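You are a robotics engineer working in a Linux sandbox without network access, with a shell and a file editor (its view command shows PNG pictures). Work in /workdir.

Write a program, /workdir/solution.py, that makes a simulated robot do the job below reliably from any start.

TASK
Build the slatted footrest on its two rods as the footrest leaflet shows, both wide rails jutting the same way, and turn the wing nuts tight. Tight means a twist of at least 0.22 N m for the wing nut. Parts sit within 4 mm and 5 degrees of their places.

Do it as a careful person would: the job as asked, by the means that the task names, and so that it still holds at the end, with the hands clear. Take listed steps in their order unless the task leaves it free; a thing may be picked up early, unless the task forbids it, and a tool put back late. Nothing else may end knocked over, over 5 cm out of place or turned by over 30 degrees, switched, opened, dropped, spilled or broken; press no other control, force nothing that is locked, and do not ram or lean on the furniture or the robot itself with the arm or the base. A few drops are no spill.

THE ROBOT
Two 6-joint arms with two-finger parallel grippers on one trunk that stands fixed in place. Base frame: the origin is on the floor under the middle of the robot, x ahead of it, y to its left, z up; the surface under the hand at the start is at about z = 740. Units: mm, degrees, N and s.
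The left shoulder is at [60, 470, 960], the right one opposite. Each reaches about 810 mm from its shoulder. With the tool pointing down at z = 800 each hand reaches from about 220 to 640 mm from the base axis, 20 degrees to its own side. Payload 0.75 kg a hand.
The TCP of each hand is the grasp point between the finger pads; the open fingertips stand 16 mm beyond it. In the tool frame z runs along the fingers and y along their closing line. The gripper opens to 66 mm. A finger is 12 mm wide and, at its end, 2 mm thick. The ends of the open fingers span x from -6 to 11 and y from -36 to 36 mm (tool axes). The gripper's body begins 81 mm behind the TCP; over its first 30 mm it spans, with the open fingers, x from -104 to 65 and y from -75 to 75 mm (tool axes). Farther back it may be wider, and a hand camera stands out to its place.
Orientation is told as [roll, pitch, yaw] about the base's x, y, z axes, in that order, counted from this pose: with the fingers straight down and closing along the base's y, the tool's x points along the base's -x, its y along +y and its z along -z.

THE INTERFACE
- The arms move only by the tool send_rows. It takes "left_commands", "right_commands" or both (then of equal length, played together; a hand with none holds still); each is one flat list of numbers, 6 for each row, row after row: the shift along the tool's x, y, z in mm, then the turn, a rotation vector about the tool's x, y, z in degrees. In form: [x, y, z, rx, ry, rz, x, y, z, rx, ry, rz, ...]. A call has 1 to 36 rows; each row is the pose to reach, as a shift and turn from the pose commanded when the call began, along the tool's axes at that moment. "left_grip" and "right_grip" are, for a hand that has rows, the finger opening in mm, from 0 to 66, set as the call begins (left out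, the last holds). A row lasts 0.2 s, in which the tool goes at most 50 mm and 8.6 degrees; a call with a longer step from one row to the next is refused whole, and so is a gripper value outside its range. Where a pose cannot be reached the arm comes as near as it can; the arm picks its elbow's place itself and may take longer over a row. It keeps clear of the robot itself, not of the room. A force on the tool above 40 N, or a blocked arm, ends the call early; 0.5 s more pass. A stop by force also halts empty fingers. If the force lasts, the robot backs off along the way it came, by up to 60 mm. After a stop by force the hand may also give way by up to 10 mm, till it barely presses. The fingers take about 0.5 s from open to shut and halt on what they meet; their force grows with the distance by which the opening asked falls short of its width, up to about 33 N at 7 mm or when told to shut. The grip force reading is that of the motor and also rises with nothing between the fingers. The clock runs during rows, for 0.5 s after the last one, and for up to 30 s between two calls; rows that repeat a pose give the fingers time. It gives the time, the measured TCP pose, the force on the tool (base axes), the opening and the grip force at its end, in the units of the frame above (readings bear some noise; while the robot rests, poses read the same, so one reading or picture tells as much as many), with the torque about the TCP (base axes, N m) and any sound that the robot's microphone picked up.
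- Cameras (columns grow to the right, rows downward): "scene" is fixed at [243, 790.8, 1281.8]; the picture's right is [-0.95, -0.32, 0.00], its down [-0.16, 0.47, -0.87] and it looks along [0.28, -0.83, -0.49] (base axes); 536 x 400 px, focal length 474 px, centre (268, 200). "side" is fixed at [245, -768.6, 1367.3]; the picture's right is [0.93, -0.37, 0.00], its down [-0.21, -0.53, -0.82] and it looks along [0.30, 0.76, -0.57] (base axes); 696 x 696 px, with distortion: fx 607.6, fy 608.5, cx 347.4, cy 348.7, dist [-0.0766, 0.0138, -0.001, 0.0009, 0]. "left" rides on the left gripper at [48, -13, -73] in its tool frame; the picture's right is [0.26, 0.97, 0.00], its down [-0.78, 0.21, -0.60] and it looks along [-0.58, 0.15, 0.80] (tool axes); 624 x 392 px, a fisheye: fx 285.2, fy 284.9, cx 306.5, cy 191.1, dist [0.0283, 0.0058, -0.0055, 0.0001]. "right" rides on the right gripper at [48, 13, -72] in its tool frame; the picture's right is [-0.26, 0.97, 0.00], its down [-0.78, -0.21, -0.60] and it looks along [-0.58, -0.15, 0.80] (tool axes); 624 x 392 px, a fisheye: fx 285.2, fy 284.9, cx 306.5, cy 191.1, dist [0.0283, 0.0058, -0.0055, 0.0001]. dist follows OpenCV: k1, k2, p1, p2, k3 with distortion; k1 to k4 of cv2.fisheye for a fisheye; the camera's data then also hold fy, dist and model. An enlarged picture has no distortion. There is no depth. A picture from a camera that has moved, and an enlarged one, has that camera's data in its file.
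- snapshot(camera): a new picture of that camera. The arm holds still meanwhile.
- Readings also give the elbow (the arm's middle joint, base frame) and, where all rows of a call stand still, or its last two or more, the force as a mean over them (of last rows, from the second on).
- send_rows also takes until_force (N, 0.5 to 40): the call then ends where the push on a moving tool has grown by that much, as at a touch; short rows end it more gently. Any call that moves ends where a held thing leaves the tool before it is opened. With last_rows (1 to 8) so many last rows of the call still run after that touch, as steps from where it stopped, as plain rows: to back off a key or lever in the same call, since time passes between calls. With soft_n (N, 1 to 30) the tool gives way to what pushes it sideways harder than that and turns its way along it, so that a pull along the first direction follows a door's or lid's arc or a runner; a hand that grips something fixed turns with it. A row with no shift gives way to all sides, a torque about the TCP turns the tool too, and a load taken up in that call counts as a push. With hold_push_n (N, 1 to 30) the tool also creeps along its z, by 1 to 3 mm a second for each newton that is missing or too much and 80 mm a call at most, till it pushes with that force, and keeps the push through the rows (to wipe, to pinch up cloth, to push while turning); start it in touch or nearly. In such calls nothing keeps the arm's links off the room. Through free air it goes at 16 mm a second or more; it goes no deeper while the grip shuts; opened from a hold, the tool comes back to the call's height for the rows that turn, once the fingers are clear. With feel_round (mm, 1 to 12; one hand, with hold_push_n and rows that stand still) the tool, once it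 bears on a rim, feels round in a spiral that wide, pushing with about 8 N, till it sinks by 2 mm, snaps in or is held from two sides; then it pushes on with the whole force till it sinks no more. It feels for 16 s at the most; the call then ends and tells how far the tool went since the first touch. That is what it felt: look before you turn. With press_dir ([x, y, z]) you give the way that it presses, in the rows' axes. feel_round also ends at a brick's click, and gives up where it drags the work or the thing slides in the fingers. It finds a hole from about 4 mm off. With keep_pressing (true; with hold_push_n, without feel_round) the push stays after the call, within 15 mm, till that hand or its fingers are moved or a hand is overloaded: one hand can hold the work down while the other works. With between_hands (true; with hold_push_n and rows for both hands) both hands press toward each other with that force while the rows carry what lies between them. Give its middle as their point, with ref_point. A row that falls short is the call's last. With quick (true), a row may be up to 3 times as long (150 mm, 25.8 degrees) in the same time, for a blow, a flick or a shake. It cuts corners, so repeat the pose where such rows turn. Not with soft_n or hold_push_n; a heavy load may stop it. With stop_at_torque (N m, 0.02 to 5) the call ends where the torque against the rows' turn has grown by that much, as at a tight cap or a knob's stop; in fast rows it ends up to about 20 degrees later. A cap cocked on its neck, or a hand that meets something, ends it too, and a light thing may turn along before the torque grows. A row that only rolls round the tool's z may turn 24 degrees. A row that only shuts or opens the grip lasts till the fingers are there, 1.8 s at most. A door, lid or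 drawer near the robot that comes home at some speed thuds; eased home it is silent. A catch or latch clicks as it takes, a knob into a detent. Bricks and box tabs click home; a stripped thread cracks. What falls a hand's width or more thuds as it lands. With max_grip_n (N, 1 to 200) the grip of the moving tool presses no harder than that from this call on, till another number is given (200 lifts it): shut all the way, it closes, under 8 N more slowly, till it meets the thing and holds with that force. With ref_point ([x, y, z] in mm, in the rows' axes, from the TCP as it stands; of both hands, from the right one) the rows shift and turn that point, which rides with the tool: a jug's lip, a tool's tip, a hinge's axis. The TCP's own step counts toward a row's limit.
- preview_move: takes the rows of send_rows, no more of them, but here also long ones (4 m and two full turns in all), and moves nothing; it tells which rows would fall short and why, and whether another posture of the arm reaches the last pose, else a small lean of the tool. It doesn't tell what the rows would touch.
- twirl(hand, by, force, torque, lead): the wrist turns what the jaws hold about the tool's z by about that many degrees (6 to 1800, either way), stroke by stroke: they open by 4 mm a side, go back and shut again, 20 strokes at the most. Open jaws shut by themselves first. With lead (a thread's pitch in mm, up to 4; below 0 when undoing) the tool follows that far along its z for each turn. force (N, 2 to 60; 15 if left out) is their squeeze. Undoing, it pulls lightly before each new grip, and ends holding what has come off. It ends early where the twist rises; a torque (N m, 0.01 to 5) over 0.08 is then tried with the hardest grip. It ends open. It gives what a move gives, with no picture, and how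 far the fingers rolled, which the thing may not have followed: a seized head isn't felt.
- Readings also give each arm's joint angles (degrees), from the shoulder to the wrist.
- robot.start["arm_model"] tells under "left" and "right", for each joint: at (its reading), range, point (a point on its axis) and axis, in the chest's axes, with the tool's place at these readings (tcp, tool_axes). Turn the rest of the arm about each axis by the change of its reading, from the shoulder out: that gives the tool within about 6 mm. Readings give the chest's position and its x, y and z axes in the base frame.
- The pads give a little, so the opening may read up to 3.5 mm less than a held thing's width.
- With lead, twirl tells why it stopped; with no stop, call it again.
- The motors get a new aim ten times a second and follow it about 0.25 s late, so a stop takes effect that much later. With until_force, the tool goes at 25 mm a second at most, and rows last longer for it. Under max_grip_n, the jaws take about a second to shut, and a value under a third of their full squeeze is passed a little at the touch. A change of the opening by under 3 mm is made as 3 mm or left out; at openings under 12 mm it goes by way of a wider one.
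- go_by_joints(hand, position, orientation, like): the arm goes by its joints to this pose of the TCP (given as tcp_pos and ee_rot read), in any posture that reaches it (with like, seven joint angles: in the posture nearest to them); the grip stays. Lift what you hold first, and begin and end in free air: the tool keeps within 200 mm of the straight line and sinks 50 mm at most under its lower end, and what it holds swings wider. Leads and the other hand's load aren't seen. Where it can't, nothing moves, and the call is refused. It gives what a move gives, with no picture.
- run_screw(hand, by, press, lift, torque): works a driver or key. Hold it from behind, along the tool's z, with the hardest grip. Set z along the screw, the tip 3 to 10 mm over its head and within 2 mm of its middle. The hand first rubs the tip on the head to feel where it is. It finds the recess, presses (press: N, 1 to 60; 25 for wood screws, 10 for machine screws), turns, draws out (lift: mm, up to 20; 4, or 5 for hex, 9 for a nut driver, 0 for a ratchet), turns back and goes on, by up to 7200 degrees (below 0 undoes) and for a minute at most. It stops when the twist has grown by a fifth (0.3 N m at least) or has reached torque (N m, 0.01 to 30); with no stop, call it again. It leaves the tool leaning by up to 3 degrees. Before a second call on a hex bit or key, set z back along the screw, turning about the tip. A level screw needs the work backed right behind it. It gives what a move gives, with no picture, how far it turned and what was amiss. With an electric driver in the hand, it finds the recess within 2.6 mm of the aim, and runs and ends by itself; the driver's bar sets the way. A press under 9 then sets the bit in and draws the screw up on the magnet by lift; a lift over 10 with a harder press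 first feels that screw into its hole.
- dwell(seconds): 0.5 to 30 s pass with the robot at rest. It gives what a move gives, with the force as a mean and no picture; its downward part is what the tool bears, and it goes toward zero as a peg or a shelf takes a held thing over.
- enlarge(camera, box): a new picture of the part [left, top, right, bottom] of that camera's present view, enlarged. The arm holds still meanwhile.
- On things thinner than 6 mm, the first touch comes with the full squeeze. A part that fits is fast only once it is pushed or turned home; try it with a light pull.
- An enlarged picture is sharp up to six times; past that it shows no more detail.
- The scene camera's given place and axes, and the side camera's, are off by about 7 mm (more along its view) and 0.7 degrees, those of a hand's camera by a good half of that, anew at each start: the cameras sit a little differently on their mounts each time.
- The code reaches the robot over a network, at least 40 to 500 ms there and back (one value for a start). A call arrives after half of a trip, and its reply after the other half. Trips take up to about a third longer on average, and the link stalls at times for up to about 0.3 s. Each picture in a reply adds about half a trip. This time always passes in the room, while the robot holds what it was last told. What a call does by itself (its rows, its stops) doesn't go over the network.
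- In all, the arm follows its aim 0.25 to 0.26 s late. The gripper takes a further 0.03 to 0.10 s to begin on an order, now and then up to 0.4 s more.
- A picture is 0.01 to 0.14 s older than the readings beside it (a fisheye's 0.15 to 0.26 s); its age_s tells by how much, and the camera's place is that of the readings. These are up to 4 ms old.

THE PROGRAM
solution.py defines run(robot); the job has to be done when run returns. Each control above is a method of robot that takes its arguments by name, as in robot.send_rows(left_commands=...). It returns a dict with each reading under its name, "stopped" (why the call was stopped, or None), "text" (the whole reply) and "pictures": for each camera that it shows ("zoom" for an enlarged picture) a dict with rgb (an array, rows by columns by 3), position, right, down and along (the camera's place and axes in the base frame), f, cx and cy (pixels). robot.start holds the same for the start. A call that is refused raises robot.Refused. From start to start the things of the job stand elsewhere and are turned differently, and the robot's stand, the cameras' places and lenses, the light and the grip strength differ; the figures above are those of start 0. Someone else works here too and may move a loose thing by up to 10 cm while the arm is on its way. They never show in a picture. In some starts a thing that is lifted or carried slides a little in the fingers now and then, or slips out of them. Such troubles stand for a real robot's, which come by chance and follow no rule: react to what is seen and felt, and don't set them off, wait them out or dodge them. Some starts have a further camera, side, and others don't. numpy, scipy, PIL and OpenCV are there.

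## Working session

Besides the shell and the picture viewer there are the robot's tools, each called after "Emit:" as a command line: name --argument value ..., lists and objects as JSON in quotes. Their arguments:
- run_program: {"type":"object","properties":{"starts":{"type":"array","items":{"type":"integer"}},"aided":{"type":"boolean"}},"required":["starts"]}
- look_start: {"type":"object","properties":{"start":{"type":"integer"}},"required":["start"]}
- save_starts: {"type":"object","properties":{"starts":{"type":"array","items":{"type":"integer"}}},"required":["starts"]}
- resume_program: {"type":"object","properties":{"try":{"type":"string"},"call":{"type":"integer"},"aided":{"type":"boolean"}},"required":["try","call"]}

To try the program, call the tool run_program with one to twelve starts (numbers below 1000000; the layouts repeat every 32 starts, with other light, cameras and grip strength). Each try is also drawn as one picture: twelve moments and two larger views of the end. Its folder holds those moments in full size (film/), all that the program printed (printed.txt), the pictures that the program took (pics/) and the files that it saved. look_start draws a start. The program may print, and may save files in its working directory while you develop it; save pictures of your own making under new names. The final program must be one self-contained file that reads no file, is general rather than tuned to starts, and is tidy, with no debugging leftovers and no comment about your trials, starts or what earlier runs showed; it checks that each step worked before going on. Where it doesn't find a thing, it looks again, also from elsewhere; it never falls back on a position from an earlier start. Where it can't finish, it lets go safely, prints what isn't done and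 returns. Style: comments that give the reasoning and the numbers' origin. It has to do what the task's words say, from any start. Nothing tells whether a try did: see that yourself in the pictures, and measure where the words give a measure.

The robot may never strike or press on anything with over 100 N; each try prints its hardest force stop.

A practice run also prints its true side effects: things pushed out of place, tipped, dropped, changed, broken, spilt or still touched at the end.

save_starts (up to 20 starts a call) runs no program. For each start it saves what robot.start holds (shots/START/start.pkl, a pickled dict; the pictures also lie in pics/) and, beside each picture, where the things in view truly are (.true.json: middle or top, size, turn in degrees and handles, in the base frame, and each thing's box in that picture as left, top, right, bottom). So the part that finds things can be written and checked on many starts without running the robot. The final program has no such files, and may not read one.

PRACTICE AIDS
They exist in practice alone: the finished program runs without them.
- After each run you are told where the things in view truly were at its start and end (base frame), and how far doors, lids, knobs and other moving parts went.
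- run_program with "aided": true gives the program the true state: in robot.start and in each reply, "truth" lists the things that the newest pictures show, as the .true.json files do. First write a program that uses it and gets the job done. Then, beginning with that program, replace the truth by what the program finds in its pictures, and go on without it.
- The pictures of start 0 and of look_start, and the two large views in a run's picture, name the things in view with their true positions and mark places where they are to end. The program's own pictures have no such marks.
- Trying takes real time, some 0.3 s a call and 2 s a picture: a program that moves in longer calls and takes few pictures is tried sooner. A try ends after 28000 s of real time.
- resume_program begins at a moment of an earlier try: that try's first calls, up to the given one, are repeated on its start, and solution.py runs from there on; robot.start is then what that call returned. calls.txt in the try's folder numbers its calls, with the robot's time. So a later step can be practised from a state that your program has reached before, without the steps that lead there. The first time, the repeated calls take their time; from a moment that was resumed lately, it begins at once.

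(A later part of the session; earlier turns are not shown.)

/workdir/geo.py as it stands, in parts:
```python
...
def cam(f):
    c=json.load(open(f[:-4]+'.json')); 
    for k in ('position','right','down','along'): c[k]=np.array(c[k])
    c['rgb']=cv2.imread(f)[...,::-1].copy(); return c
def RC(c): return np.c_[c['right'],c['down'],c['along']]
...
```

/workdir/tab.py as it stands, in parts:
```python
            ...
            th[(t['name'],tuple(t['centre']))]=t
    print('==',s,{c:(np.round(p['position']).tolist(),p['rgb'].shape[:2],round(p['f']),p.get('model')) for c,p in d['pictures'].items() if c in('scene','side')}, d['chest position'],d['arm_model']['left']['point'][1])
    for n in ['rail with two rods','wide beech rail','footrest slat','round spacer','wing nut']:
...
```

Emit:
run_program --starts '[0,1,2]'

```text
start 0: the program ran to its end; ended at 165 s after 104 calls; force stops 0; side effects: none; picture: runs/006_start0/film.png
truly, at the start (base frame, mm): round spacer middle [457.0, 208.0, 750.0], turned 80.0 degrees; round spacer middle [542.0, 327.0, 750.0], turned 96.0 degrees; footrest slat middle [517.0, -174.0, 750.0], turned 177.0 degrees; round spacer middle [650.0, 166.0, 750.0], turned 105.0 degrees; round spacer middle [537.0, 258.0, 750.0], turned 115.0 degrees; footrest slat middle [679.0, -246.0, 750.0], turned -177.0 degrees; round spacer middle [678.0, 258.0, 750.0], turned 101.0 degrees; round spacer middle [664.0, 348.0, 750.0], turned 115.0 degrees; wide beech rail middle [593.0, -362.0, 750.0], turned -178.0 degrees; wing nut middle [349.0, 209.0, 752.0], turned 120.0 degrees; wing nut middle [468.0, 355.0, 752.0], turned 92.0 degrees; rail with two rods middle [557.0, 30.0, 817.0], turned -90.0 degrees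; locking peg middle [469.0, 526.0, 760.0], turned 90.0 degrees; peg rest middle [472.0, 550.0, 750.0], turned -90.0 degrees; locking peg middle [469.0, 574.0, 760.0], turned 90.0 degrees
truly, at the end (base frame, mm): round spacer middle [457.0, 208.0, 750.0], turned 80.0 degrees; round spacer middle [542.0, 327.0, 750.0], turned 96.0 degrees; footrest slat middle [517.0, -174.0, 750.0], turned 177.0 degrees; round spacer middle [650.0, 166.0, 750.0], turned 105.0 degrees; round spacer middle [537.0, 258.0, 750.0], turned 115.0 degrees; footrest slat middle [679.0, -246.0, 750.0], turned -177.0 degrees; round spacer middle [678.0, 258.0, 750.0], turned 101.0 degrees; round spacer middle [664.0, 348.0, 750.0], turned 115.0 degrees; wide beech rail middle [593.0, -362.0, 750.0], turned -178.0 degrees; wing nut middle [349.0, 209.0, 752.0], turned 120.0 degrees; wing nut middle [468.0, 355.0, 752.0], turned 92.0 degrees; locking peg middle [469.0, 526.0, 760.0], turned 90.0 degrees; peg rest middle [472.0, 550.0, 750.0], turned -90.0 degrees; locking peg middle [469.0, 574.0, 760.0], turned 90.0 degrees; rail with two rods middle [557.0, 30.0, 817.0], turned -90.0 degrees; tote side middle [541.0, 580.0, 788.0], turned -90.0 degrees

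start 1: the program ran to its end; ended at 124 s after 104 calls; force stops 0; side effects: none; picture: runs/006_start1/film.png
truly, at the start (base frame, mm): round spacer middle [518.0, 249.0, 750.0], turned 129.0 degrees; round spacer middle [435.0, 330.0, 750.0], turned 127.0 degrees; footrest slat middle [569.0, -186.0, 750.0], turned -177.0 degrees; round spacer middle [676.0, 124.0, 750.0], turned 76.0 degrees; round spacer middle [607.0, 342.0, 750.0], turned 89.0 degrees; footrest slat middle [582.0, -253.0, 750.0], turned 180.0 degrees; round spacer middle [702.0, 201.0, 750.0], turned 81.0 degrees; round spacer middle [594.0, 277.0, 750.0], turned 121.0 degrees; wide beech rail middle [546.0, -350.0, 750.0], turned -173.0 degrees; wing nut middle [403.0, 211.0, 752.0], turned 98.0 degrees; wing nut middle [530.0, 374.0, 752.0], turned 129.0 degrees; locking peg middle [469.0, 526.0, 760.0], turned 90.0 degrees; rail with two rods middle [557.0, 30.0, 817.0], turned -90.0 degrees; peg rest middle [472.0, 550.0, 750.0], turned -90.0 degrees; tote side middle [541.0, 580.0, 788.0], turned -90.0 degrees; locking peg middle [469.0, 574.0, 760.0], turned 90.0 degrees
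truly, at the end (base frame, mm): round spacer middle [518.0, 249.0, 750.0], turned 129.0 degrees; round spacer middle [435.0, 330.0, 750.0], turned 127.0 degrees; footrest slat middle [569.0, -186.0, 750.0], turned -177.0 degrees; round spacer middle [676.0, 124.0, 750.0], turned 76.0 degrees; round spacer middle [607.0, 342.0, 750.0], turned 89.0 degrees; footrest slat middle [582.0, -253.0, 750.0], turned 180.0 degrees; round spacer middle [702.0, 201.0, 750.0], turned 81.0 degrees; round spacer middle [594.0, 277.0, 750.0], turned 121.0 degrees; wide beech rail middle [546.0, -350.0, 750.0], turned -173.0 degrees; wing nut middle [403.0, 211.0, 752.0], turned 98.0 degrees; wing nut middle [530.0, 374.0, 752.0], turned 129.0 degrees; locking peg middle [469.0, 526.0, 760.0], turned 90.0 degrees; peg rest middle [472.0, 550.0, 750.0], turned -90.0 degrees; locking peg middle [469.0, 574.0, 760.0], turned 90.0 degrees; rail with two rods middle [557.0, 30.0, 817.0], turned -90.0 degrees; tote side middle [541.0, 580.0, 788.0], turned -90.0 degrees

start 2: the program ran to its end; ended at 154 s after 104 calls; force stops 0; side effects: none; picture: runs/006_start2/film.png
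truly, at the start (base frame, mm): round spacer middle [641.0, 113.0, 750.0], turned 56.0 degrees; round spacer middle [515.0, 290.0, 750.0], turned 61.0 degrees; footrest slat middle [545.0, -189.0, 750.0], turned 176.0 degrees; round spacer middle [658.0, 188.0, 750.0], turned 73.0 degrees; round spacer middle [590.0, 250.0, 750.0], turned 89.0 degrees; footrest slat middle [516.0, -274.0, 750.0], turned 179.0 degrees; round spacer middle [692.0, 262.0, 750.0], turned 88.0 degrees; round spacer middle [586.0, 346.0, 750.0], turned 112.0 degrees; wide beech rail middle [562.0, -356.0, 750.0], turned 174.0 degrees; wing nut middle [472.0, 173.0, 752.0], turned 123.0 degrees; wing nut middle [395.0, 264.0, 752.0], turned 139.0 degrees; rail with two rods middle [557.0, 30.0, 817.0], turned -90.0 degrees; locking peg middle [469.0, 575.0, 760.0], turned 90.0 degrees; tote side middle [541.0, 580.0, 788.0], turned -90.0 degrees; locking peg middle [469.0, 526.0, 760.0], turned 90.0 degrees; peg rest middle [472.0, 550.0, 750.0], turned -90.0 degrees
truly, at the end (base frame, mm): round spacer middle [641.0, 113.0, 750.0], turned 56.0 degrees; round spacer middle [515.0, 290.0, 750.0], turned 61.0 degrees; footrest slat middle [545.0, -189.0, 750.0], turned 176.0 degrees; round spacer middle [658.0, 188.0, 750.0], turned 73.0 degrees; round spacer middle [590.0, 250.0, 750.0], turned 89.0 degrees; footrest slat middle [516.0, -274.0, 750.0], turned 179.0 degrees; round spacer middle [692.0, 262.0, 750.0], turned 88.0 degrees; round spacer middle [586.0, 346.0, 750.0], turned 112.0 degrees; wide beech rail middle [562.0, -356.0, 750.0], turned 174.0 degrees; wing nut middle [472.0, 173.0, 752.0], turned 123.0 degrees; wing nut middle [395.0, 264.0, 752.0], turned 139.0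 degrees; locking peg middle [469.0, 526.0, 760.0], turned 90.0 degrees; peg rest middle [472.0, 550.0, 750.0], turned -90.0 degrees; locking peg middle [469.0, 575.0, 760.0], turned 90.0 degrees; rail with two rods middle [557.0, 30.0, 817.0], turned -90.0 degrees; tote side middle [541.0, 580.0, 788.0], turned -90.0 degrees
```

```bash
cd /workdir; ls runs; ls runs/*_start1 | head -30
```

```text
002_start1
004_start0
005_start0
006_start0
006_start1
006_start2
runs/002_start1:
pics

runs/006_start1:
cal.pkl
calls.txt
film
film.png
pics
printed.txt
solution.py
```

```bash
cd /workdir; cat > ba.py <<'E'
import pickle,sys,numpy as np,cv2,time
from geo import *
from scipy.optimize import least_squares
from scipy.sparse import lil_matrix
def rays(c,uv):
    x=(uv[:,0]-c['cx'])/c['f'];y=(uv[:,1]-c['cy'])/c['fy'];rd=np.hypot(x,y)+1e-12;th=rd.copy();k=c['dist']
    for _ in range(8):
        t2=th*th; th=rd/(1+t2*(k[0]+t2*(k[1]+t2*(k[2]+t2*k[3]))))
    return np.c_[x/rd*np.sin(th),y/rd*np.sin(th),np.cos(th)]
st=int(sys.argv[1])
s,log=pickle.load(open(f'runs/006_start{st}/cal.pkl','rb'))
C=[r['pictures'][r['hand']] for r in log]
mask={}
for h in('left','right'):
    G=np.array([cv2.cvtColor(c['rgb'],cv2.COLOR_RGB2GRAY) for c,r in zip(C,log) if r['hand']==h]).astype(float)
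    m=(np.percentile(G,30,axis=0)>75).astype(np.uint8); mask[h]=cv2.erode(m,np.ones((11,11),np.uint8))
sift=cv2.SIFT_create(3000,contrastThreshold=0.008,enable_precise_upscale=True)
F=[]
for c,r in zip(C,log):
    g=cv2.cvtColor(c['rgb'],cv2.COLOR_RGB2GRAY); kp,d=sift.detectAndCompute(g,mask[r['hand']])
    keep=[i for i,k in enumerate(kp) if k.size<10]
    uv=np.array([kp[i].pt for i in keep]); d=d[keep]; d=np.sqrt(d/d.sum(1,keepdims=True)); F.append((uv,d,rays(c,uv)))
print([len(f[0]) for f in F])
par={}
def find(a):
    while par.setdefault(a,a)!=a: par[a]=par[par[a]];a=par[a]
    return a
for i in range(len(C)):
    for j in range(i):
        S=F[i][1]@F[j][1].T; b=S.argmax(1); s2=np.partition(S,-2,axis=1)[:,-2]; s1=S.max(1)
        ok=(np.sqrt(np.maximum(2-2*s1,0))<0.75*np.sqrt(2-2*s2))&(S.argmax(0)[b]==np.arange(len(b)))
        a=np.nonzero(ok)[0]; b=b[a]
        if len(a)<12: continue
        ra,rb=F[i][2][a],F[j][2][b]; k=(ra[:,2]>.3)&(rb[:,2]>.3); a,b,ra,rb=a[k],b[k],ra[k],rb[k]
        if len(a)<12: continue
        E,m=cv2.findEssentialMat(ra[:,:2]/ra[:,2:],rb[:,:2]/rb[:,2:],np.eye(3),cv2.RANSAC,.999,0.004)
        if m is None or m.sum()<12: continue
        for x,y in zip(a[m.ravel()>0],b[m.ravel()>0]): par[find((i,x))]=find((j,y))
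T={}
for k in list(par): T.setdefault(find(k),[]).append(k)
T=[t for t in T.values() if len(t)>=3 and len({k[0] for k in t})==len(t)]
Rs=np.array([RC(c) for c in C]); Rs=Rot.from_matrix(Rs).as_matrix(); Ps=np.array([c['position'] for c in C])
X=[];obs=[]
for t in T:
    D=np.array([Rs[i]@F[i][2][k] for i,k in t]);O=Ps[[i for i,k in t]]
    A=np.eye(3)-D[:,:,None]*D[:,None,:]
    if np.linalg.eigvalsh(A.sum(0))[0]<0.02: continue
    x=np.linalg.solve(A.sum(0),np.einsum('nij,nj->i',A,O)); v=x-O; v/=np.linalg.norm(v,axis=1)[:,None]
    if (v*D).sum(1).min()<np.cos(.15): continue
    for i,k in t: obs.append((i,len(X),*F[i][2][k]))
    X.append(x)
X=np.array(X);obs=np.array(obs);ci=obs[:,0].astype(int);pi=obs[:,1].astype(int);D=obs[:,2:]
print(len(X),len(obs),np.bincount(ci,minlength=len(C)))
import scipy.sparse as sp, scipy.sparse.linalg as sl
def skew(v):
    z=0*v[:,0]; return np.stack([np.c_[z,-v[:,2],v[:,1]],np.c_[v[:,2],z,-v[:,0]],np.c_[-v[:,1],v[:,0],z]],1)
R=Rs.copy();P=Ps.copy();n=len(C)
for it,sc in enumerate([20,20,10,10,5,5,3,2,2,1,1,1,.6,.6,.6,.6,.6,.6,.6,.6]):
    v=X[pi]-P[ci];L=np.linalg.norm(v,axis=1);u=v/L[:,None];d=np.einsum('nij,nj->ni',R[ci],D)
    e=(u-d)*285;en=np.linalg.norm(e,axis=1);w=1/np.sqrt(1+(en/sc)**2)
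    Jx=(np.eye(3)-u[:,:,None]*u[:,None,:])/L[:,None,None]*285
    Jb=np.concatenate([-Jx,skew(d)*285,Jx],2)*w[:,None,None]
    cols=np.concatenate([ci[:,None]*6+np.arange(6),n*6+pi[:,None]*3+np.arange(3)],1)
    J=sp.csr_matrix((Jb.ravel(),(np.repeat(np.arange(3*len(e)),9),np.repeat(cols,3,0).ravel())),shape=(3*len(e),n*6+3*len(X)))
    pw=np.r_[np.tile([1/30]*3+[1/.2]*3,n),np.full(3*len(X),1e-4)]**2
    pe=np.r_[np.c_[P-Ps,Rot.from_matrix(R@Rs.transpose(0,2,1)).as_rotvec()].ravel(),np.zeros(3*len(X))]
    dx=-sl.spsolve((J.T@J+sp.diags(pw)).tocsc(),J.T@(e*w[:,None]).ravel()+pw*pe)
    a=dx[:n*6].reshape(-1,6);P+=a[:,:3];R=Rot.from_rotvec(a[:,3:]).as_matrix()@R;X+=dx[n*6:].reshape(-1,3)
print('median px',np.median(en),(en<1).mean())
pickle.dump(dict(R=R,P=P,X=X,ci=ci,pi=pi,D=D,en=en),open(f'ba{st}.pkl','wb'))
E
for s in 0 1 2; do time python3 ba.py $s; done 2>&1 | grep -v -E '^(user|sys|$)'
```

```text
[1043, 1157, 1191, 842, 603, 634, 697, 1231, 1207, 1091, 1152, 739, 727, 708, 892, 717, 700, 654, 750, 794, 791, 808, 805, 1054, 941, 723, 911, 903, 700, 472, 606, 742, 1276, 1052, 1152, 1119, 829, 699, 776, 701, 634, 502, 681, 1007, 724, 943, 714, 933, 889, 767]
935 4752 [203 216 176  91  52  53  39 117 197 131 167  59  61  40 136 107  71  90
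  86  71  45  28  89 166 177  75 186 158  54  30  33  40 164 195 129 194
  85  44  60  69  41   7  30  60  41  19  19  98 173  80]
median px 0.21169278783138112 0.9147727272727273
real	1m11.377s
[855, 1198, 1102, 886, 544, 648, 773, 1375, 1130, 1206, 967, 714, 818, 709, 853, 608, 540, 558, 825, 761, 701, 832, 766, 1113, 887, 998, 1014, 1070, 726, 534, 653, 676, 1298, 1242, 1280, 1149, 797, 773, 758, 889, 771, 734, 710, 1078, 690, 870, 679, 963, 1093, 982]
986 4848 [125 194 163 121  57  57  38 192 188 138 147  57  77  55 104  45  30  36
  77  57  48  28  88 170 149 128 182 174  71  40  40  44 165 218  96 161
  60  68  71  97  75  32  66  70  32  34  27  94 195 167]
median px 0.2199514770131345 0.8952145214521452
real	1m19.808s
[714, 923, 973, 757, 595, 750, 675, 1316, 1024, 983, 968, 736, 698, 687, 742, 612, 492, 597, 762, 707, 844, 881, 726, 891, 754, 830, 768, 754, 570, 480, 531, 567, 1133, 880, 1037, 922, 690, 635, 707, 738, 645, 462, 682, 1071, 612, 760, 615, 815, 836, 829]
740 3573 [121 132 140  59  20  22  22 118 143  86  85  22  53  32  86  67  28  49
  66  52  47   7  68 134 118  94 140 133  51  19  13  17 136 155  81 124
  34  46  57  57  59  27  56  83  23  39  28  84 155  85]
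median px 0.2198400223774136 0.9006437167646235
real	1m0.161s
```

```bash
cd /workdir; cat > fitm.py <<'E'
import pickle,sys,numpy as np
from geo import *
from scipy.optimize import least_squares
np.set_printoptions(precision=2,suppress=True,linewidth=160)
R0=np.diag([-1.,1,-1])
def Rof(rpy): return Rot.from_euler('xyz',rpy,degrees=True).as_matrix()@R0
class K:
    def __init__(s,m):
        i=[0,1,3,4,5,6]; s.at=np.array(m['at'])[i]; s.pt=np.array(m['point'])[i]+[0,0,960]; s.ax=np.array(m['axis'])[i]; s.ax/=np.linalg.norm(s.ax,axis=1)[:,None]
        s.tcp=np.array(m['tcp'])+[0,0,960]; s.R=Rot.from_matrix(np.array(m['tool_axes']).T).as_matrix()
    def fk(s,q):
        q=np.atleast_2d(q); n=len(q); R=np.tile(np.eye(3),(n,1,1)); t=np.zeros((n,3)); A=[];P=[]
        for j in range(6):
            A.append(R@s.ax[j]);P.append(R@s.pt[j]+t)
            Q=Rot.from_rotvec(np.radians(q[:,j]-s.at[j])[:,None]*s.ax[j]).as_matrix()
            t=t+np.einsum('nij,nj->ni',R,s.pt[j]-Q@s.pt[j]); R=R@Q
        return R@s.tcp+t,R@s.R,np.stack(A,1),np.stack(P,1)
    def ik(s,p,R,q):
        q=q.copy()
        for _ in range(10):
            a,b,A,P=s.fk(q); J=np.r_[np.cross(A[0],a-P[0]).T,A[0].T*200]
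            q+=np.degrees(np.linalg.lstsq(J,np.r_[p-a[0],Rot.from_matrix(R@b[0].T).as_rotvec()*200],rcond=None)[0])
        return q
def load(st):
    s,log=pickle.load(open(f'runs/006_start{st}/cal.pkl','rb')); B=pickle.load(open(f'ba{st}.pkl','rb'))
    return s,log,B
if __name__=='__main__':
  for st in map(int,sys.argv[1:]):
    s,log,B=load(st); k={h:K(s['arm_model'][h]) for h in('left','right')}
    for h in k:
        print(h,np.linalg.norm(np.diff(np.r_[k[h].pt,[k[h].tcp]],axis=0),axis=1))
        for r in [r for r in log if r['hand']==h][:25:3]:
            q=np.array(r[h+'_joint angles'])[[0,1,3,4,5,6]]; p,R,_,_=k[h].fk(q); c=r['pictures'][h]; Rt=Rof(r[h+'_ee_rot'])
            qi=k[h].ik(np.array(r[h+'_tcp_pos']),Rt,q); qc=k[h].ik(*r['cmd'],q)
            print(p[0]-r[h+'_tcp_pos'],qi-q,'cam',Rt.T@(c['position']-r[h+'_tcp_pos']),'lag',qc-qi)
E
python3 fitm.py 0
```

```text
left [ 48.   305.84 200.   100.03 104.81  95.01]Traceback (most recent call last):
  File "/workdir/fitm.py", line 33, in <module>
    q=np.array(r[h+'_joint angles'])[[0,1,3,4,5,6]]; p,R,_,_=k[h].fk(q); c=r['pictures'][h]; Rt=Rof(r[h+'_ee_rot'])
               ~^^^^^^^^^^^^^^^^^^^
KeyError: 'left_joint angles'
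```

```bash
cd /workdir; python3 -c "
import pickle
s,log=pickle.load(open('runs/006_start0/cal.pkl','rb')); r=log[3]; print(r.keys(), r['text']); print(r['r0'].keys())"; sed -i "s/q=np.array(r\[h+'_joint angles'\])/c=r['pictures'][h]; r=r['r0']; q=np.array(r[h+'_joint angles'])/; s/; c=r\['pictures'\]\[h\]; Rt/; Rt/; s/for r in \[r for r in log if r\['hand'\]==h\]\[:25:3\]:/for r in [r for r in log if r['hand']==h][:25:2]:\n            cm=r['cmd']/; s/\*r\['cmd'\]/*cm/" fitm.py; python3 fitm.py 0
```

```text
dict_keys(['stopped', 'text', 'taken', 'pictures', 'cmd', 'hand', 'r0']) taken
dict_keys(['stopped', 'text', 'clock', 'left_tcp_pos', 'left_ee_rot', 'left_wrist_force', 'left_mean force', 'left_torque', 'left_finger_gap', 'left_grip_force', 'left_joint angles', 'left_elbow', 'right_tcp_pos', 'right_ee_rot', 'right_wrist_force', 'right_mean force', 'right_torque', 'right_finger_gap', 'right_grip_force', 'right_joint angles', 'right_elbow', "left joints allow a turn about the tool's z of", 'chest position', 'chest axes', 'pictures'])
left [ 48.   305.84 200.   100.03 104.81  95.01]
[-0.41 -0.15 -0.28] [-0.06 -0.04  0.    0.01 -0.09 -0.01] cam [ 48.46 -12.4  -71.98] lag [ 0.05 -0.35  0.66  0.01 -1.03  0.06]
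[-0.06  0.1  -0.05] [ 0.02 -0.   -0.01 -0.04 -0.02 -0.03] cam [ 48.69 -12.67 -72.07] lag [ 0.18 -1.99  1.12  0.04 -1.04 -0.12]
[0.19 0.22 0.27] [ 0.01  0.02  0.02  0.05 -0.01 -0.06] cam [ 47.97 -13.35 -71.75] lag [-0.02 -1.77  1.18 -0.07 -1.47 -0.19]
[ 0.09 -0.52  0.13] [-0.04 -0.04  0.07  0.02  0.03  0.04] cam [ 47.73 -13.22 -72.34] lag [-0.05 -0.03  0.04  0.21 -1.41 -0.06]
[ 0.11  0.21 -0.18] [ 0.01  0.05 -0.13  0.03  0.14  0.07] cam [ 49.08 -12.33 -71.96] lag [-0.07 -0.58  0.75 -0.08 -0.97  0.53]
[ 0.13 -0.   -0.11] [ 0.01 -0.05  0.07 -0.01 -0.06 -0.09] cam [ 48.97 -12.66 -72.34] lag [-0.18 -1.95  1.46  0.09 -1.31  0.17]
[-0.11  0.15 -0.02] [ 0.01 -0.    0.01 -0.03 -0.06 -0.02] cam [ 48.35 -12.28 -72.17] lag [ 0.18  0.05 -0.1  -0.46 -0.68  0.6 ]
[-0.15 -0.22 -0.11] [-0.02 -0.   -0.02 -0.06  0.04  0.03] cam [ 48.96 -12.44 -71.89] lag [-0.29  0.4   0.55  0.   -1.57  0.05]
[-0.17 -0.03 -0.38] [ 0.   -0.01 -0.06 -0.09  0.07  0.21] cam [ 48.85 -12.34 -72.43] lag [-0.34  0.16 -0.45  1.02 -1.17 -1.1 ]
[0.11 0.43 0.13] [ 0.06  0.04 -0.07 -0.07  0.06  0.01] cam [ 49.06 -12.57 -72.12] lag [-0.34  0.07 -0.    0.94 -0.87 -0.99]
[-0.33 -0.09 -0.25] [-0.02  0.02 -0.09 -0.03  0.06 -0.02] cam [ 48.02 -12.13 -71.95] lag [ 0.15 -1.48  1.21 -0.33 -1.52  0.49]
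[ 0.14  0.4  -0.36] [ 0.06  0.02 -0.1  -0.03  0.09  0.01] cam [ 48.12 -12.55 -71.7 ] lag [-0.08 -0.53  0.83  0.07 -1.38  0.02]
[ 0.25  0.21 -0.02] [ 0.03  0.02 -0.03  0.03  0.06 -0.03] cam [ 48.59 -12.36 -71.64] lag [-0.13 -1.91  1.59 -0.   -0.99  0.27]
right [ 48.1  305.89 199.96 100.   104.71  95.01]
[ 0.   -0.22 -0.24] [ 0.04 -0.04  0.01 -0.02 -0.05  0.05] cam [ 48.18  12.29 -71.16] lag [ 0.26  0.35 -0.53 -0.35 -0.19  0.49]
[0.1  0.15 0.06] [-0.04 -0.    0.02  0.09  0.03 -0.  ] cam [ 48.59  12.78 -71.17] lag [ 0.42 -1.84  1.3  -0.19 -1.45  0.23]
[-0.23 -0.3  -0.28] [ 0.01 -0.01 -0.04  0.01 -0.06 -0.06] cam [ 48.15  13.29 -71.16] lag [ 0.08 -1.66  1.1  -0.14 -0.96  0.19]
[-0.   -0.35 -0.3 ] [ 0.02  0.05 -0.14  0.01  0.1   0.01] cam [ 47.53  13.19 -71.42] lag [-0.04 -0.51  1.01 -0.29 -1.49 -0.05]
[-0.04  0.02  0.27] [ 0.01  0.    0.04 -0.05 -0.05 -0.06] cam [ 48.81  12.69 -71.74] lag [-0.18 -0.74  1.18  0.03 -1.45  0.3 ]
[-0.12  0.59  0.25] [-0.03 -0.04  0.11 -0.06 -0.01  0.03] cam [ 48.91  12.74 -71.41] lag [-0.25 -2.    1.16 -0.21 -1.16  0.51]
[0.16 0.12 0.27] [-0.01  0.06 -0.07  0.08  0.12  0.03] cam [ 48.69  12.57 -70.96] lag [ 0.09  0.34 -0.48 -0.31 -0.16  0.49]
[-0.05 -0.15 -0.21] [ 0.04 -0.01 -0.04 -0.11  0.05  0.06] cam [ 49.05  12.66 -71.29] lag [ 0.14 -0.87  0.75 -1.23 -1.4   1.4 ]
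[ 0.39 -0.23 -0.01] [ 0.05 -0.04  0.06 -0.13  0.02  0.06] cam [ 48.88  12.46 -71.36] lag [-0.19 -0.19  0.2  -0.12 -1.62  0.12]
[ 0.59 -0.21  0.59] [ 0.02  0.04  0.03  0.06  0.06 -0.02] cam [ 48.86  12.56 -71.2 ] lag [-0.3   0.09 -0.02  0.12 -0.67 -0.48]
[-0.36  0.35 -0.07] [-0.05  0.02 -0.05 -0.03  0.02  0.05] cam [ 48.24  12.56 -71.04] lag [-0.01 -1.36  0.96 -0.32 -1.29  0.43]
[-0.08 -0.06  0.25] [-0.01 -0.03  0.09  0.03 -0.13  0.03] cam [ 48.04  12.92 -71.28] lag [ 0.18 -0.03  0.04 -0.19 -0.63  0.19]
[-0.1   0.11 -0.45] [-0.02 -0.07  0.01  0.01 -0.05  0.01] cam [ 48.35  12.47 -70.92] lag [-0.08 -1.42  1.16 -0.08 -0.99  0.44]
```

```bash
cd /workdir; cat > fit2.py <<'E'
from fitm import *
def prep(st):
    s,log,B=load(st); k={h:K(s['arm_model'][h]) for h in('left','right')}; M={}
    for h in k:
        c=s['pictures'][h]; M[h]=(k[h].R.T@(c['position']-k[h].tcp),k[h].R.T@Rot.from_matrix(RC(c)).as_matrix())
    Q=[];lag=[]
    for r in log:
        h=r['hand'];c=r['pictures'][h];Rt=Rot.from_matrix(RC(c)).as_matrix()@M[h][1].T;p=c['position']-Rt@M[h][0]
        q=k[h].ik(p,Rt,np.array(r['r0'][h+'_joint angles'])[[0,1,3,4,5,6]]);Q.append(q);lag.append(k[h].ik(*r['cmd'],q)-q)
    return s,log,B,k,M,np.array(Q),np.array(lag)
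def torque(kk,q):
    p,R,A,P=kk.fk(q); n=len(q)
    # link masses (kg) and middles, as for a ViperX
    cm=[(1,.8,(P[:,1]*.3+P[:,2]*.7)),(2,.32,(P[:,2]*.5+P[:,3]*.5)),(3,.41,(P[:,3]*.5+P[:,4]*.5)),(4,.12,(P[:,4]*.6+P[:,5]*.4)),(5,.6,p+R@np.array([-5,0,-100.]))]
    T=np.zeros((n,6))
    for l,m,c in cm:
        for j in range(l+1): T[:,j]+=(np.cross((c-P[:,j])/1000,[0,0,-9.81*m])*A[:,j]).sum(1)
    return T
if __name__=='__main__':
  for st in map(int,sys.argv[2:]):
    mode=sys.argv[1]
    s,log,B,k,M,Q,lag=prep(st); H=np.array([r['hand'] for r in log]); ok=B['en']<1
    ci,pi,D=B['ci'][ok],B['pi'][ok],B['D'][ok]; good=np.bincount(pi)[pi]>=3; ci,pi,D=ci[good],pi[good],D[good]; _,pi=np.unique(pi,return_inverse=True)
    T=np.zeros_like(Q)
    for h in k: T[H==h]=torque(k[h],Q[H==h])
    sg=np.sign(np.diff(Q,axis=0,prepend=Q[:1]))
    def poses(x):
        R=np.zeros((len(Q),3,3));P=np.zeros((len(Q),3))
        for a,h in enumerate(k):
            y=x[a*30:a*30+30];i=H==h
            q=Q[i]+y[:6]+y[12:18]*T[i]+y[18:24]*np.tanh(T[i]/.03)+y[24:30]*sg[i]
            p,Rt,_,_=k[h].fk(q); P[i]=p+Rt@(M[h][0]+y[6:9]); R[i]=Rt@Rot.from_rotvec(y[9:12],degrees=True).as_matrix()@M[h][1]
        return R,P
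    sig=np.tile(np.r_[[2]*6,[4]*3,[.5]*3,[1 if 'f' in mode else 1e-4]*6,[1 if 'b' in mode else 1e-4]*6,[1 if 's' in mode else 1e-4]*6],2)
    def res(x,full=False):
        R,P=poses(x*sig); d=np.einsum('nij,nj->ni',R[ci],D); A=np.eye(3)-d[:,:,None]*d[:,None,:]; n=pi.max()+1
        w=np.ones(len(d))
        for _ in range(2):
            N=np.zeros((n,3,3));b=np.zeros((n,3)); np.add.at(N,pi,A*w[:,None,None]); np.add.at(b,pi,np.einsum('nij,nj->ni',A,P[ci])*w[:,None])
            X=np.linalg.solve(N,b[...,None])[...,0]; v=X[pi]-P[ci]; L=np.linalg.norm(v,axis=1); w=1/L**2
        e=(v/L[:,None]-d)*285
        if full: return e,X,R,P
        return np.r_[e.ravel(),x]
    r=least_squares(res,np.zeros(60),loss='soft_l1',f_scale=.7,max_nfev=12); e,X,R,P=res(r.x,True); en=np.linalg.norm(e,axis=1)
    print('start',st,mode,'median',np.median(en),'90%',np.percentile(en,90))
    x=r.x*sig
    for a in(0,30): print(' off',x[a:a+6],'mount',x[a+6:a+12],'\n   flex',x[a+12:a+18],'bl',x[a+18:a+24],'sg',x[a+24:a+30])
    t=(np.abs(X[:,2]-740)<8)&(X[:,0]<720)&(np.abs(X[:,1])<450); print(' table',t.sum(),np.linalg.lstsq(np.c_[np.ones(t.sum()),(X[t,:2]-[500,0])/100],X[t,2],rcond=None)[0])
    print(' per pic',np.array([np.median(en[ci==i]) if (ci==i).any() else 0 for i in range(len(Q))]).round(1))
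E
for m in o f fb fbs; do python3 fit2.py $m 0; done
```

```text
start 0 o median 0.24762068689462316 90% 0.5721291751716349
 off [ 0.14  0.37 -0.6  -0.44 -0.7  -2.14] mount [-0.28 -1.75 -4.99 -0.28 -0.62  0.1 ] 
   flex [ 0. -0. -0.  0. -0.  0.] bl [ 0. -0.  0.  0. -0. -0.] sg [-0.  0. -0. -0. -0.  0.]
 off [ 0.49  0.15 -0.3  -1.42 -1.12  3.21] mount [-0.54  4.3  -4.45 -0.2  -0.72  0.05] 
   flex [-0. -0. -0.  0.  0. -0.] bl [ 0.  0.  0.  0.  0. -0.] sg [-0. -0.  0.  0.  0.  0.]
 table 104 [739.94   0.46   0.23]
 per pic [0.2 0.2 0.3 0.2 0.3 0.2 0.3 0.3 0.2 0.3 0.2 0.2 0.4 0.3 0.2 0.3 0.3 0.3 0.3 0.2 0.3 0.2 0.3 0.3 0.2 0.3 0.2 0.2 0.3 0.4 0.3 0.3 0.2 0.2 0.2 0.3 0.3 0.3 0.3
 0.3 0.3 0.3 0.3 0.3 0.3 0.4 0.2 0.3 0.2 0.2]
start 0 f median 0.2454390906511173 90% 0.5695899574829352
 off [ 0.11  0.52 -0.7  -0.44 -0.7  -2.13] mount [-0.17 -1.76 -4.48 -0.29 -0.65  0.1 ] 
   flex [ 0.   -0.01  0.01  0.31  0.05  0.04] bl [-0.  0.  0. -0. -0. -0.] sg [ 0.  0. -0. -0. -0.  0.]
 off [ 0.47  0.28 -0.24 -1.42 -1.14  3.2 ] mount [-0.51  4.28 -4.02 -0.2  -0.72  0.05] 
   flex [ 0.   -0.   -0.04  0.03  0.12 -0.2 ] bl [-0. -0.  0.  0. -0. -0.] sg [-0.  0. -0.  0.  0. -0.]
 table 105 [739.16   0.61   0.24]
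 per pic [0.2 0.2 0.3 0.2 0.3 0.2 0.3 0.2 0.2 0.2 0.2 0.3 0.4 0.3 0.2 0.3 0.3 0.3 0.3 0.2 0.3 0.2 0.2 0.3 0.2 0.3 0.2 0.2 0.3 0.3 0.3 0.3 0.2 0.2 0.2 0.2 0.3 0.3 0.3
 0.3 0.3 0.3 0.3 0.4 0.3 0.4 0.2 0.3 0.2 0.2]
start 0 fb median 0.24600607387710866 90% 0.5654597864038321
 off [ 0.12  0.42 -0.57 -0.43 -0.69 -2.13] mount [-0.19 -1.74 -4.58 -0.28 -0.63  0.1 ] 
   flex [-0.   -0.01  0.01  0.42  0.16 -0.  ] bl [-0.    0.1  -0.14 -0.02 -0.02  0.01] sg [ 0.  0. -0. -0. -0.  0.]
 off [ 0.47  0.21 -0.17 -1.43 -1.15  3.19] mount [-0.59  4.23 -4.15 -0.2  -0.72  0.05] 
   flex [ 0.   -0.   -0.04 -0.44  0.13  0.  ] bl [-0.    0.05 -0.04  0.05 -0.01 -0.07] sg [-0. -0. -0.  0.  0. -0.]
 table 106 [739.22   0.63   0.29]
 per pic [0.2 0.2 0.3 0.2 0.3 0.2 0.3 0.3 0.2 0.2 0.2 0.3 0.3 0.3 0.2 0.3 0.3 0.3 0.3 0.2 0.3 0.2 0.2 0.2 0.2 0.3 0.2 0.2 0.3 0.4 0.3 0.3 0.2 0.2 0.2 0.2 0.3 0.3 0.3
 0.3 0.3 0.3 0.3 0.4 0.3 0.3 0.3 0.3 0.2 0.2]
start 0 fbs median 0.2728096783079597 90% 0.610275557015771
 off [ 0.03  0.22 -0.28 -0.47 -1.05 -2.12] mount [-0.72 -1.44 -2.12 -0.23 -0.53  0.15] 
   flex [0.   0.   0.02 0.04 0.4  0.  ] bl [-0.    0.06 -0.07 -0.01  0.02  0.02] sg [-0.    0.   -0.   -0.02 -0.02 -0.  ]
 off [ 0.46  0.07 -0.04 -1.45 -1.4   3.03] mount [-1.31  4.01 -1.49 -0.27 -0.61  0.13] 
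   flex [-0.    0.01 -0.04  0.    0.29 -0.  ] bl [ 0.    0.02 -0.01  0.04  0.06 -0.04] sg [0.   0.   0.01 0.01 0.   0.  ]
 table 123 [738.64   1.78   0.13]
 per pic [0.2 0.2 0.3 0.3 0.3 0.3 0.3 0.3 0.3 0.3 0.2 0.3 0.4 0.3 0.2 0.2 0.4 0.2 0.3 0.3 0.3 0.1 0.3 0.3 0.2 0.3 0.2 0.3 0.4 0.3 0.3 0.4 0.3 0.2 0.3 0.3 0.3 0.3 0.3
 0.3 0.3 0.3 0.3 0.4 0.4 0.5 0.3 0.4 0.3 0.3]
```

```bash
cd /workdir; sed -i 's/max_nfev=12/max_nfev=30/' fit2.py; for m in o f fb; do python3 fit2.py $m 1 2 | grep -v -E 'per pic|^ 0'; done
```

```text
start 1 o median 0.26651409590574116 90% 0.6377202370274347
 off [ 0.71 -0.24 -0.27 -0.64 -1.36  1.78] mount [ 7.56 -3.25 -2.38 -0.65 -0.01 -0.05] 
   flex [ 0. -0. -0.  0. -0.  0.] bl [ 0. -0. -0.  0.  0.  0.] sg [ 0.  0. -0. -0.  0. -0.]
 off [-0.41 -0.33 -0.16 -0.12  0.4  -1.53] mount [-2.48 -0.71 -0.83 -0.1  -0.09 -0.06] 
   flex [ 0. -0.  0. -0. -0.  0.] bl [-0.  0.  0.  0. -0. -0.] sg [-0.  0. -0.  0. -0.  0.]
 table 96 [742.45   1.    -0.13]
start 2 o median 0.2427990368792521 90% 0.5791899225243925
 off [ 0.    0.38 -0.26 -0.7   0.19  0.52] mount [-1.84  1.57 -7.65 -0.31  0.05 -0.04] 
   flex [ 0.  0. -0.  0. -0.  0.] bl [-0. -0. -0.  0.  0.  0.] sg [ 0. -0. -0. -0. -0. -0.]
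 off [-0.67  0.08 -0.03  2.47 -0.52 -0.86] mount [ 1.51  1.74 -2.32 -0.13 -0.22 -0.06] 
   flex [ 0.  0.  0. -0. -0. -0.] bl [-0. -0.  0. -0. -0. -0.] sg [ 0.  0. -0.  0. -0.  0.]
 table 34 [739.43   0.63   0.26]
start 1 f median 0.26256006431880846 90% 0.6311959115965141
 off [ 0.69 -0.03 -0.37 -0.64 -1.31  1.78] mount [ 7.68 -3.22 -2.53 -0.64 -0.03 -0.05] 
   flex [-0.   -0.01 -0.01  0.23 -0.03  0.  ] bl [-0. -0.  0. -0.  0. -0.] sg [ 0.  0. -0. -0.  0. -0.]
 off [-0.42 -0.13 -0.33 -0.13  0.38 -1.53] mount [-2.44 -0.74 -0.98 -0.11 -0.09 -0.06] 
   flex [ 0.   -0.01  0.03 -0.13 -0.04 -0.21] bl [-0.  0. -0.  0. -0. -0.] sg [-0.  0. -0.  0. -0.  0.]
 table 95 [742.01   0.97  -0.11]
start 2 f median 0.2385001943542845 90% 0.5765883184418855
 off [ 0.02  0.02  0.   -0.69  0.24  0.52] mount [-1.9   1.55 -8.15 -0.31  0.06 -0.04] 
   flex [-0.    0.02 -0.04 -0.06 -0.08  0.11] bl [ 0. -0. -0.  0. -0.  0.] sg [ 0. -0.  0. -0. -0. -0.]
 off [-0.63 -0.06  0.04  2.47 -0.46 -0.86] mount [ 1.48  1.72 -3.52 -0.14 -0.21 -0.06] 
   flex [ 0.    0.01 -0.01 -0.33 -0.21 -0.08] bl [-0. -0.  0.  0. -0. -0.] sg [-0.  0. -0.  0. -0.  0.]
 table 34 [740.82   0.61   0.05]
start 1 fb median 0.2618622009875565 90% 0.623858583380873
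 off [ 0.67 -0.   -0.31 -0.65 -1.34  1.76] mount [ 7.77 -3.23 -2.21 -0.64 -0.06 -0.05] 
   flex [-0.   -0.01 -0.01  0.28 -0.3  -0.  ] bl [ 0.   -0.   -0.08 -0.    0.07  0.01] sg [ 0.  0. -0. -0.  0. -0.]
 off [-0.42 -0.07 -0.27 -0.13  0.36 -1.53] mount [-2.47 -0.76 -0.76 -0.1  -0.09 -0.06] 
   flex [-0.   -0.01  0.03 -0.45  0.03  0.  ] bl [-0.   -0.02 -0.07  0.04 -0.01 -0.05] sg [-0.  0. -0. -0. -0.  0.]
 table 98 [741.84   1.06  -0.06]
start 2 fb median 0.2387606406683126 90% 0.5753193031131355
 off [ 0.02  0.02 -0.   -0.69  0.24  0.51] mount [-1.89  1.54 -8.18 -0.31  0.06 -0.04] 
   flex [ 0.    0.02 -0.04 -0.18 -0.09  0.  ] bl [-0.    0.   -0.    0.02  0.    0.04] sg [ 0. -0.  0. -0. -0. -0.]
 off [-0.63 -0.04  0.04  2.47 -0.46 -0.85] mount [ 1.45  1.69 -3.63 -0.14 -0.2  -0.06] 
   flex [-0.    0.01 -0.01 -0.31 -0.14 -0.  ] bl [ 0.   -0.01  0.01 -0.   -0.02 -0.03] sg [-0.  0. -0.  0. -0.  0.]
 table 34 [740.9    0.59   0.04]
```

```bash
cd /workdir; mkdir -p src; cat > src/kin.py <<'E'
import numpy as np
from scipy.spatial.transform import Rotation as Rot
R0=np.diag([-1.,1,-1])
def Rof(rpy): return Rot.from_euler('xyz',rpy,degrees=True).as_matrix()@R0
def lean(az,th,roll=0):
    return Rot.from_euler('z',az,degrees=True).as_matrix()@Rot.from_euler('y',-th,degrees=True).as_matrix()@R0@Rot.from_euler('z',roll,degrees=True).as_matrix()
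class K:
    def __init__(s,m):
        i=[0,1,3,4,5,6]; s.at=np.array(m['at'])[i]; s.pt=np.array(m['point'])[i]+[0,0,960]; s.ax=np.array(m['axis'])[i]; s.ax/=np.linalg.norm(s.ax,axis=1)[:,None]
        s.tcp=np.array(m['tcp'])+[0,0,960]; s.R=Rot.from_matrix(np.array(m['tool_axes']).T).as_matrix()
    def fk(s,q):
        q=np.atleast_2d(q); n=len(q); R=np.tile(np.eye(3),(n,1,1)); t=np.zeros((n,3)); A=[];P=[]
        for j in range(6):
            A.append(R@s.ax[j]);P.append(R@s.pt[j]+t)
            Q=Rot.from_rotvec(np.radians(q[:,j]-s.at[j])[:,None]*s.ax[j]).as_matrix()
            t=t+np.einsum('nij,nj->ni',R,s.pt[j]-Q@s.pt[j]); R=R@Q
        return R@s.tcp+t,R@s.R,np.stack(A,1),np.stack(P,1)
    def ik(s,p,R,q):
        q=np.array(q,float)
        for _ in range(30):
            a,b,A,P=s.fk(q); J=np.r_[np.cross(A[0],a-P[0]).T,A[0].T*200]
            d=np.degrees(np.linalg.lstsq(J,np.r_[p-a[0],Rot.from_matrix(R@b[0].T).as_rotvec()*200],rcond=None)[0])
            q+=d*min(1,15/(np.abs(d).max()+1e-9))
            if np.abs(d).max()<1e-4: break
        return q
E
cat src/kin.py - > solution.py <<'E'
import pickle,os
def run(robot):
    print(os.getcwd(), os.path.exists('/workdir/ba0.pkl'))
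    s=robot.start; H=('left','right')
    k={h:K(s['arm_model'][h]) for h in H}
    T={'left':(np.array([547,140,950.]),lean(-34,25)),'right':(np.array([547,-120,950.]),lean(36,30))}
    cmd={};log=[]
    def qof(r,h): return k[h].ik(np.array(r[h+'_tcp_pos']),Rof(r[h+'_ee_rot']),np.array(r[h+'_joint angles'])[[0,1,3,4,5,6]])
    for h in H:
        rpy=Rot.from_matrix(T[h][1]@R0).as_euler('xyz',degrees=True)
        r=robot.go_by_joints(hand=h,position=list(T[h][0]),orientation=list(rpy)); print(r['clock'],r[h+'_tcp_pos'],r[h+'_ee_rot'],rpy,r['text'][:100])
        cmd[h]=k[h].ik(*T[h],qof(r,h))
    base={h:cmd[h].copy() for h in H}
    def send(ds):
        a={}
        for h in H:
            p0,Ra,_,_=k[h].fk(cmd[h]); p,R,_,_=k[h].fk(base[h]+np.array(ds))
            a[h+'_commands']=np.c_[(p-p0)@Ra[0],Rot.from_matrix(Ra[0].T@R).as_rotvec(degrees=True)].ravel().tolist(); cmd[h]=base[h]+ds[-1]
        r=robot.send_rows(**a); rec(r); return r
    def rec(r): log.append((r['clock'],{h:(cmd[h]-base[h],qof(r,h)-base[h],r[h+'_wrist_force'],r[h+'_torque']) for h in H}))
    u=np.array([.1,.25,.25,.25,.25,.25])
    for i in list(range(0,9))+list(range(7,-9,-1))+list(range(-7,5)):
        send([u*i])
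        if i in(8,-8,4):
            for t in(.5,2): rec(robot.dwell(seconds=t))
    for rep,i in enumerate([-8,8,-8,8,0,1,2,1,0]):
        if rep<4: send([u*i*1.5])
        send([u*((-1)**j*(9-j)*1.3+(i if rep>3 else 0)) for j in range(10) for _ in range(2)]+[u*(i if rep>3 else 0)]); rec(robot.dwell(seconds=1))
    pickle.dump(log,open('id.pkl','wb'))
E
```

```text
(no output)
```

Emit:
run_program --starts '[0]'

```text
start 0: the program crashed; ended at 68 s after 50 calls; force stops 0; side effects: none; picture: runs/007_start0/film.png
truly, at the start (base frame, mm): round spacer middle [457.0, 208.0, 750.0], turned 80.0 degrees; round spacer middle [542.0, 327.0, 750.0], turned 96.0 degrees; footrest slat middle [517.0, -174.0, 750.0], turned 177.0 degrees; round spacer middle [650.0, 166.0, 750.0], turned 105.0 degrees; round spacer middle [537.0, 258.0, 750.0], turned 115.0 degrees; footrest slat middle [679.0, -246.0, 750.0], turned -177.0 degrees; round spacer middle [678.0, 258.0, 750.0], turned 101.0 degrees; round spacer middle [664.0, 348.0, 750.0], turned 115.0 degrees; wide beech rail middle [593.0, -362.0, 750.0], turned -178.0 degrees; wing nut middle [349.0, 209.0, 752.0], turned 120.0 degrees; wing nut middle [468.0, 355.0, 752.0], turned 92.0 degrees; rail with two rods middle [557.0, 30.0, 817.0], turned -90.0 degrees; locking peg middle [469.0, 526.0, 760.0], turned 90.0 degrees; peg rest middle [472.0, 550.0, 750.0], turned -90.0 degrees; locking peg middle [469.0, 574.0, 760.0], turned 90.0 degrees
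truly, at the end (base frame, mm): round spacer middle [457.0, 208.0, 750.0], turned 80.0 degrees; round spacer middle [542.0, 327.0, 750.0], turned 96.0 degrees; footrest slat middle [517.0, -174.0, 750.0], turned 177.0 degrees; round spacer middle [650.0, 166.0, 750.0], turned 105.0 degrees; round spacer middle [537.0, 258.0, 750.0], turned 115.0 degrees; footrest slat middle [679.0, -246.0, 750.0], turned -177.0 degrees; round spacer middle [678.0, 258.0, 750.0], turned 101.0 degrees; round spacer middle [664.0, 348.0, 750.0], turned 115.0 degrees; wide beech rail middle [593.0, -362.0, 750.0], turned -178.0 degrees; wing nut middle [349.0, 209.0, 752.0], turned 120.0 degrees; wing nut middle [468.0, 355.0, 752.0], turned 92.0 degrees; rail with two rods middle [557.0, 30.0, 817.0], turned -90.0 degrees; footrest leaflet middle [813.0, 93.0, 873.0], turned -90.0 degrees; locking peg middle [469.0, 526.0, 760.0], turned 90.0 degrees
/workdir/runs/007_start0 True
1.5 [541.9, 142.9, 939.7] [-0.1, -23.2, -33.5] [ 3.18055468e-15 -2.50000000e+01 -3.40000000e+01] clock: 1.5
left_tcp_pos: [541.9, 142.9, 939.7]
left_ee_rot: [-0.1, -23.2, -33.5]
left_wrist_force: [
3.5 [545.8, -122.3, 945.0] [0.2, -29.1, 35.3] [-3.18055468e-15 -3.00000000e+01  3.60000000e+01] clock: 3.5
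left_tcp_pos: [542.7, 142.6, 940.0]
left_ee_rot: [-0.1, -23.4, -33.5]
left_wrist_force: [
Traceback (most recent call last):
  File "solution.py", line 52, in run
    if rep<4: send([u*i*1.5])
              ~~~~^^^^^^^^^^^
  File "solution.py", line 44, in send
    r=robot.send_rows(**a); rec(r); return r
Refused: row 1 steps farther than a row can; nothing moved
```

```bash
cd /workdir; D=$(ls -d runs/*_start0 | tail -1); head -5 $D/printed.txt | cut -c1-250; python3 -c "
import pickle,numpy as np
np.set_printoptions(precision=2,suppress=True,linewidth=200,floatmode='fixed',sign=' ')
for t,d in pickle.load(open('$D/id.pkl','rb')): print('%.0f'%t,'%.2f'%d['left'][0][1],d['left'][1],d['right'][1][:3])"
```

```text
/workdir/runs/007_start0 True
1.5 [541.9, 142.9, 939.7] [-0.1, -23.2, -33.5] [ 3.18055468e-15 -2.50000000e+01 -3.40000000e+01] clock: 1.5
left_tcp_pos: [541.9, 142.9, 939.7]
left_ee_rot: [-0.1, -23.2, -33.5]
left_wrist_force: [Traceback (most recent call last):
  File "<string>", line 4, in <module>
    for t,d in pickle.load(open('runs/007_start0/id.pkl','rb')): print('%.0f'%t,'%.2f'%d['left'][0][1],d['left'][1],d['right'][1][:3])
                           ~~~~^^^^^^^^^^^^^^^^^^^^^^^^^^^^^^^
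FileNotFoundError: [Errno 2] No such file or directory: 'runs/007_start0/id.pkl'
```

```bash
cd /workdir; sed -i 's/if rep<4: send(\[u\*i\*1.5\])/if rep<4: send([u*i*.5,u*i,u*i*1.5]); send([u*i*.5])/; s/(9-j)\*1.3/(9-j)*.9/; s/; print(r\[.clock.\].*$//' solution.py
```

```text
(no output)
```

Emit:
run_program --starts '[0]'

```text
start 0: the program crashed; ended at 71 s after 52 calls; force stops 0; side effects: none; picture: runs/008_start0/film.png
truly, at the start (base frame, mm): round spacer middle [457.0, 208.0, 750.0], turned 80.0 degrees; round spacer middle [542.0, 327.0, 750.0], turned 96.0 degrees; footrest slat middle [517.0, -174.0, 750.0], turned 177.0 degrees; round spacer middle [650.0, 166.0, 750.0], turned 105.0 degrees; round spacer middle [537.0, 258.0, 750.0], turned 115.0 degrees; footrest slat middle [679.0, -246.0, 750.0], turned -177.0 degrees; round spacer middle [678.0, 258.0, 750.0], turned 101.0 degrees; round spacer middle [664.0, 348.0, 750.0], turned 115.0 degrees; wide beech rail middle [593.0, -362.0, 750.0], turned -178.0 degrees; wing nut middle [349.0, 209.0, 752.0], turned 120.0 degrees; wing nut middle [468.0, 355.0, 752.0], turned 92.0 degrees; rail with two rods middle [557.0, 30.0, 817.0], turned -90.0 degrees; locking peg middle [469.0, 526.0, 760.0], turned 90.0 degrees; peg rest middle [472.0, 550.0, 750.0], turned -90.0 degrees; locking peg middle [469.0, 574.0, 760.0], turned 90.0 degrees
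truly, at the end (base frame, mm): round spacer middle [457.0, 208.0, 750.0], turned 80.0 degrees; round spacer middle [542.0, 327.0, 750.0], turned 96.0 degrees; footrest slat middle [517.0, -174.0, 750.0], turned 177.0 degrees; round spacer middle [650.0, 166.0, 750.0], turned 105.0 degrees; round spacer middle [537.0, 258.0, 750.0], turned 115.0 degrees; footrest slat middle [679.0, -246.0, 750.0], turned -177.0 degrees; round spacer middle [678.0, 258.0, 750.0], turned 101.0 degrees; round spacer middle [664.0, 348.0, 750.0], turned 115.0 degrees; wide beech rail middle [593.0, -362.0, 750.0], turned -178.0 degrees; wing nut middle [349.0, 209.0, 752.0], turned 120.0 degrees; wing nut middle [468.0, 355.0, 752.0], turned 92.0 degrees; rail with two rods middle [557.0, 30.0, 817.0], turned -90.0 degrees; footrest leaflet middle [813.0, 93.0, 873.0], turned -90.0 degrees; locking peg middle [469.0, 526.0, 760.0], turned 90.0 degrees
/workdir/runs/008_start0 True
Traceback (most recent call last):
  File "solution.py", line 53, in run
    send([u*((-1)**j*(9-j)*.9+(i if rep>3 else 0)) for j in range(10) for _ in range(2)]+[u*(i if rep>3 else 0)]); rec(robot.dwell(seconds=1))
    ~~~~^^^^^^^^^^^^^^^^^^^^^^^^^^^^^^^^^^^^^^^^^^^^^^^^^^^^^^^^^^^^^^^^^^^^^^^^^^^^^^^^^^^^^^^^^^^^^^^^^^^^^^^^^
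  File "solution.py", line 44, in send
    r=robot.send_rows(**a); rec(r); return r
Refused: row 1 steps farther than a row can; nothing moved
```

```bash
cd /workdir; D=$(ls -d runs/*_start0 | tail -1); python3 -c "
import pickle,numpy as np
np.set_printoptions(precision=2,suppress=True,linewidth=200,floatmode='fixed',sign=' ')
for t,d in pickle.load(open('$D/id.pkl','rb')): print('%.0f'%t,'%.2f'%d['left'][0][1],str(d['left'][1]).replace('0.','.'),str(d['right'][1][:3]).replace('0.','.'))"
```

```text
Traceback (most recent call last):
  File "<string>", line 4, in <module>
    for t,d in pickle.load(open('runs/008_start0/id.pkl','rb')): print('%.0f'%t,'%.2f'%d['left'][0][1],str(d['left'][1]).replace('0.','.'),str(d['right'][1][:3]).replace('0.','.'))
                           ~~~~^^^^^^^^^^^^^^^^^^^^^^^^^^^^^^^
FileNotFoundError: [Errno 2] No such file or directory: 'runs/008_start0/id.pkl'
```

```bash
cd /workdir; python3 - <<'E'
s=open('solution.py').read()
s=s.replace("    def rec(r): log.append(","    def rec(r): pickle.dump(log,open('id.pkl','wb')); log.append(")
s=s.replace("(9-j)*.9","(9-j)*.7").replace("send([u*i*.5])","send([u*i*.5,u*0])")
open('solution.py','w').write(s)
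E
```

```text
(no output)
```

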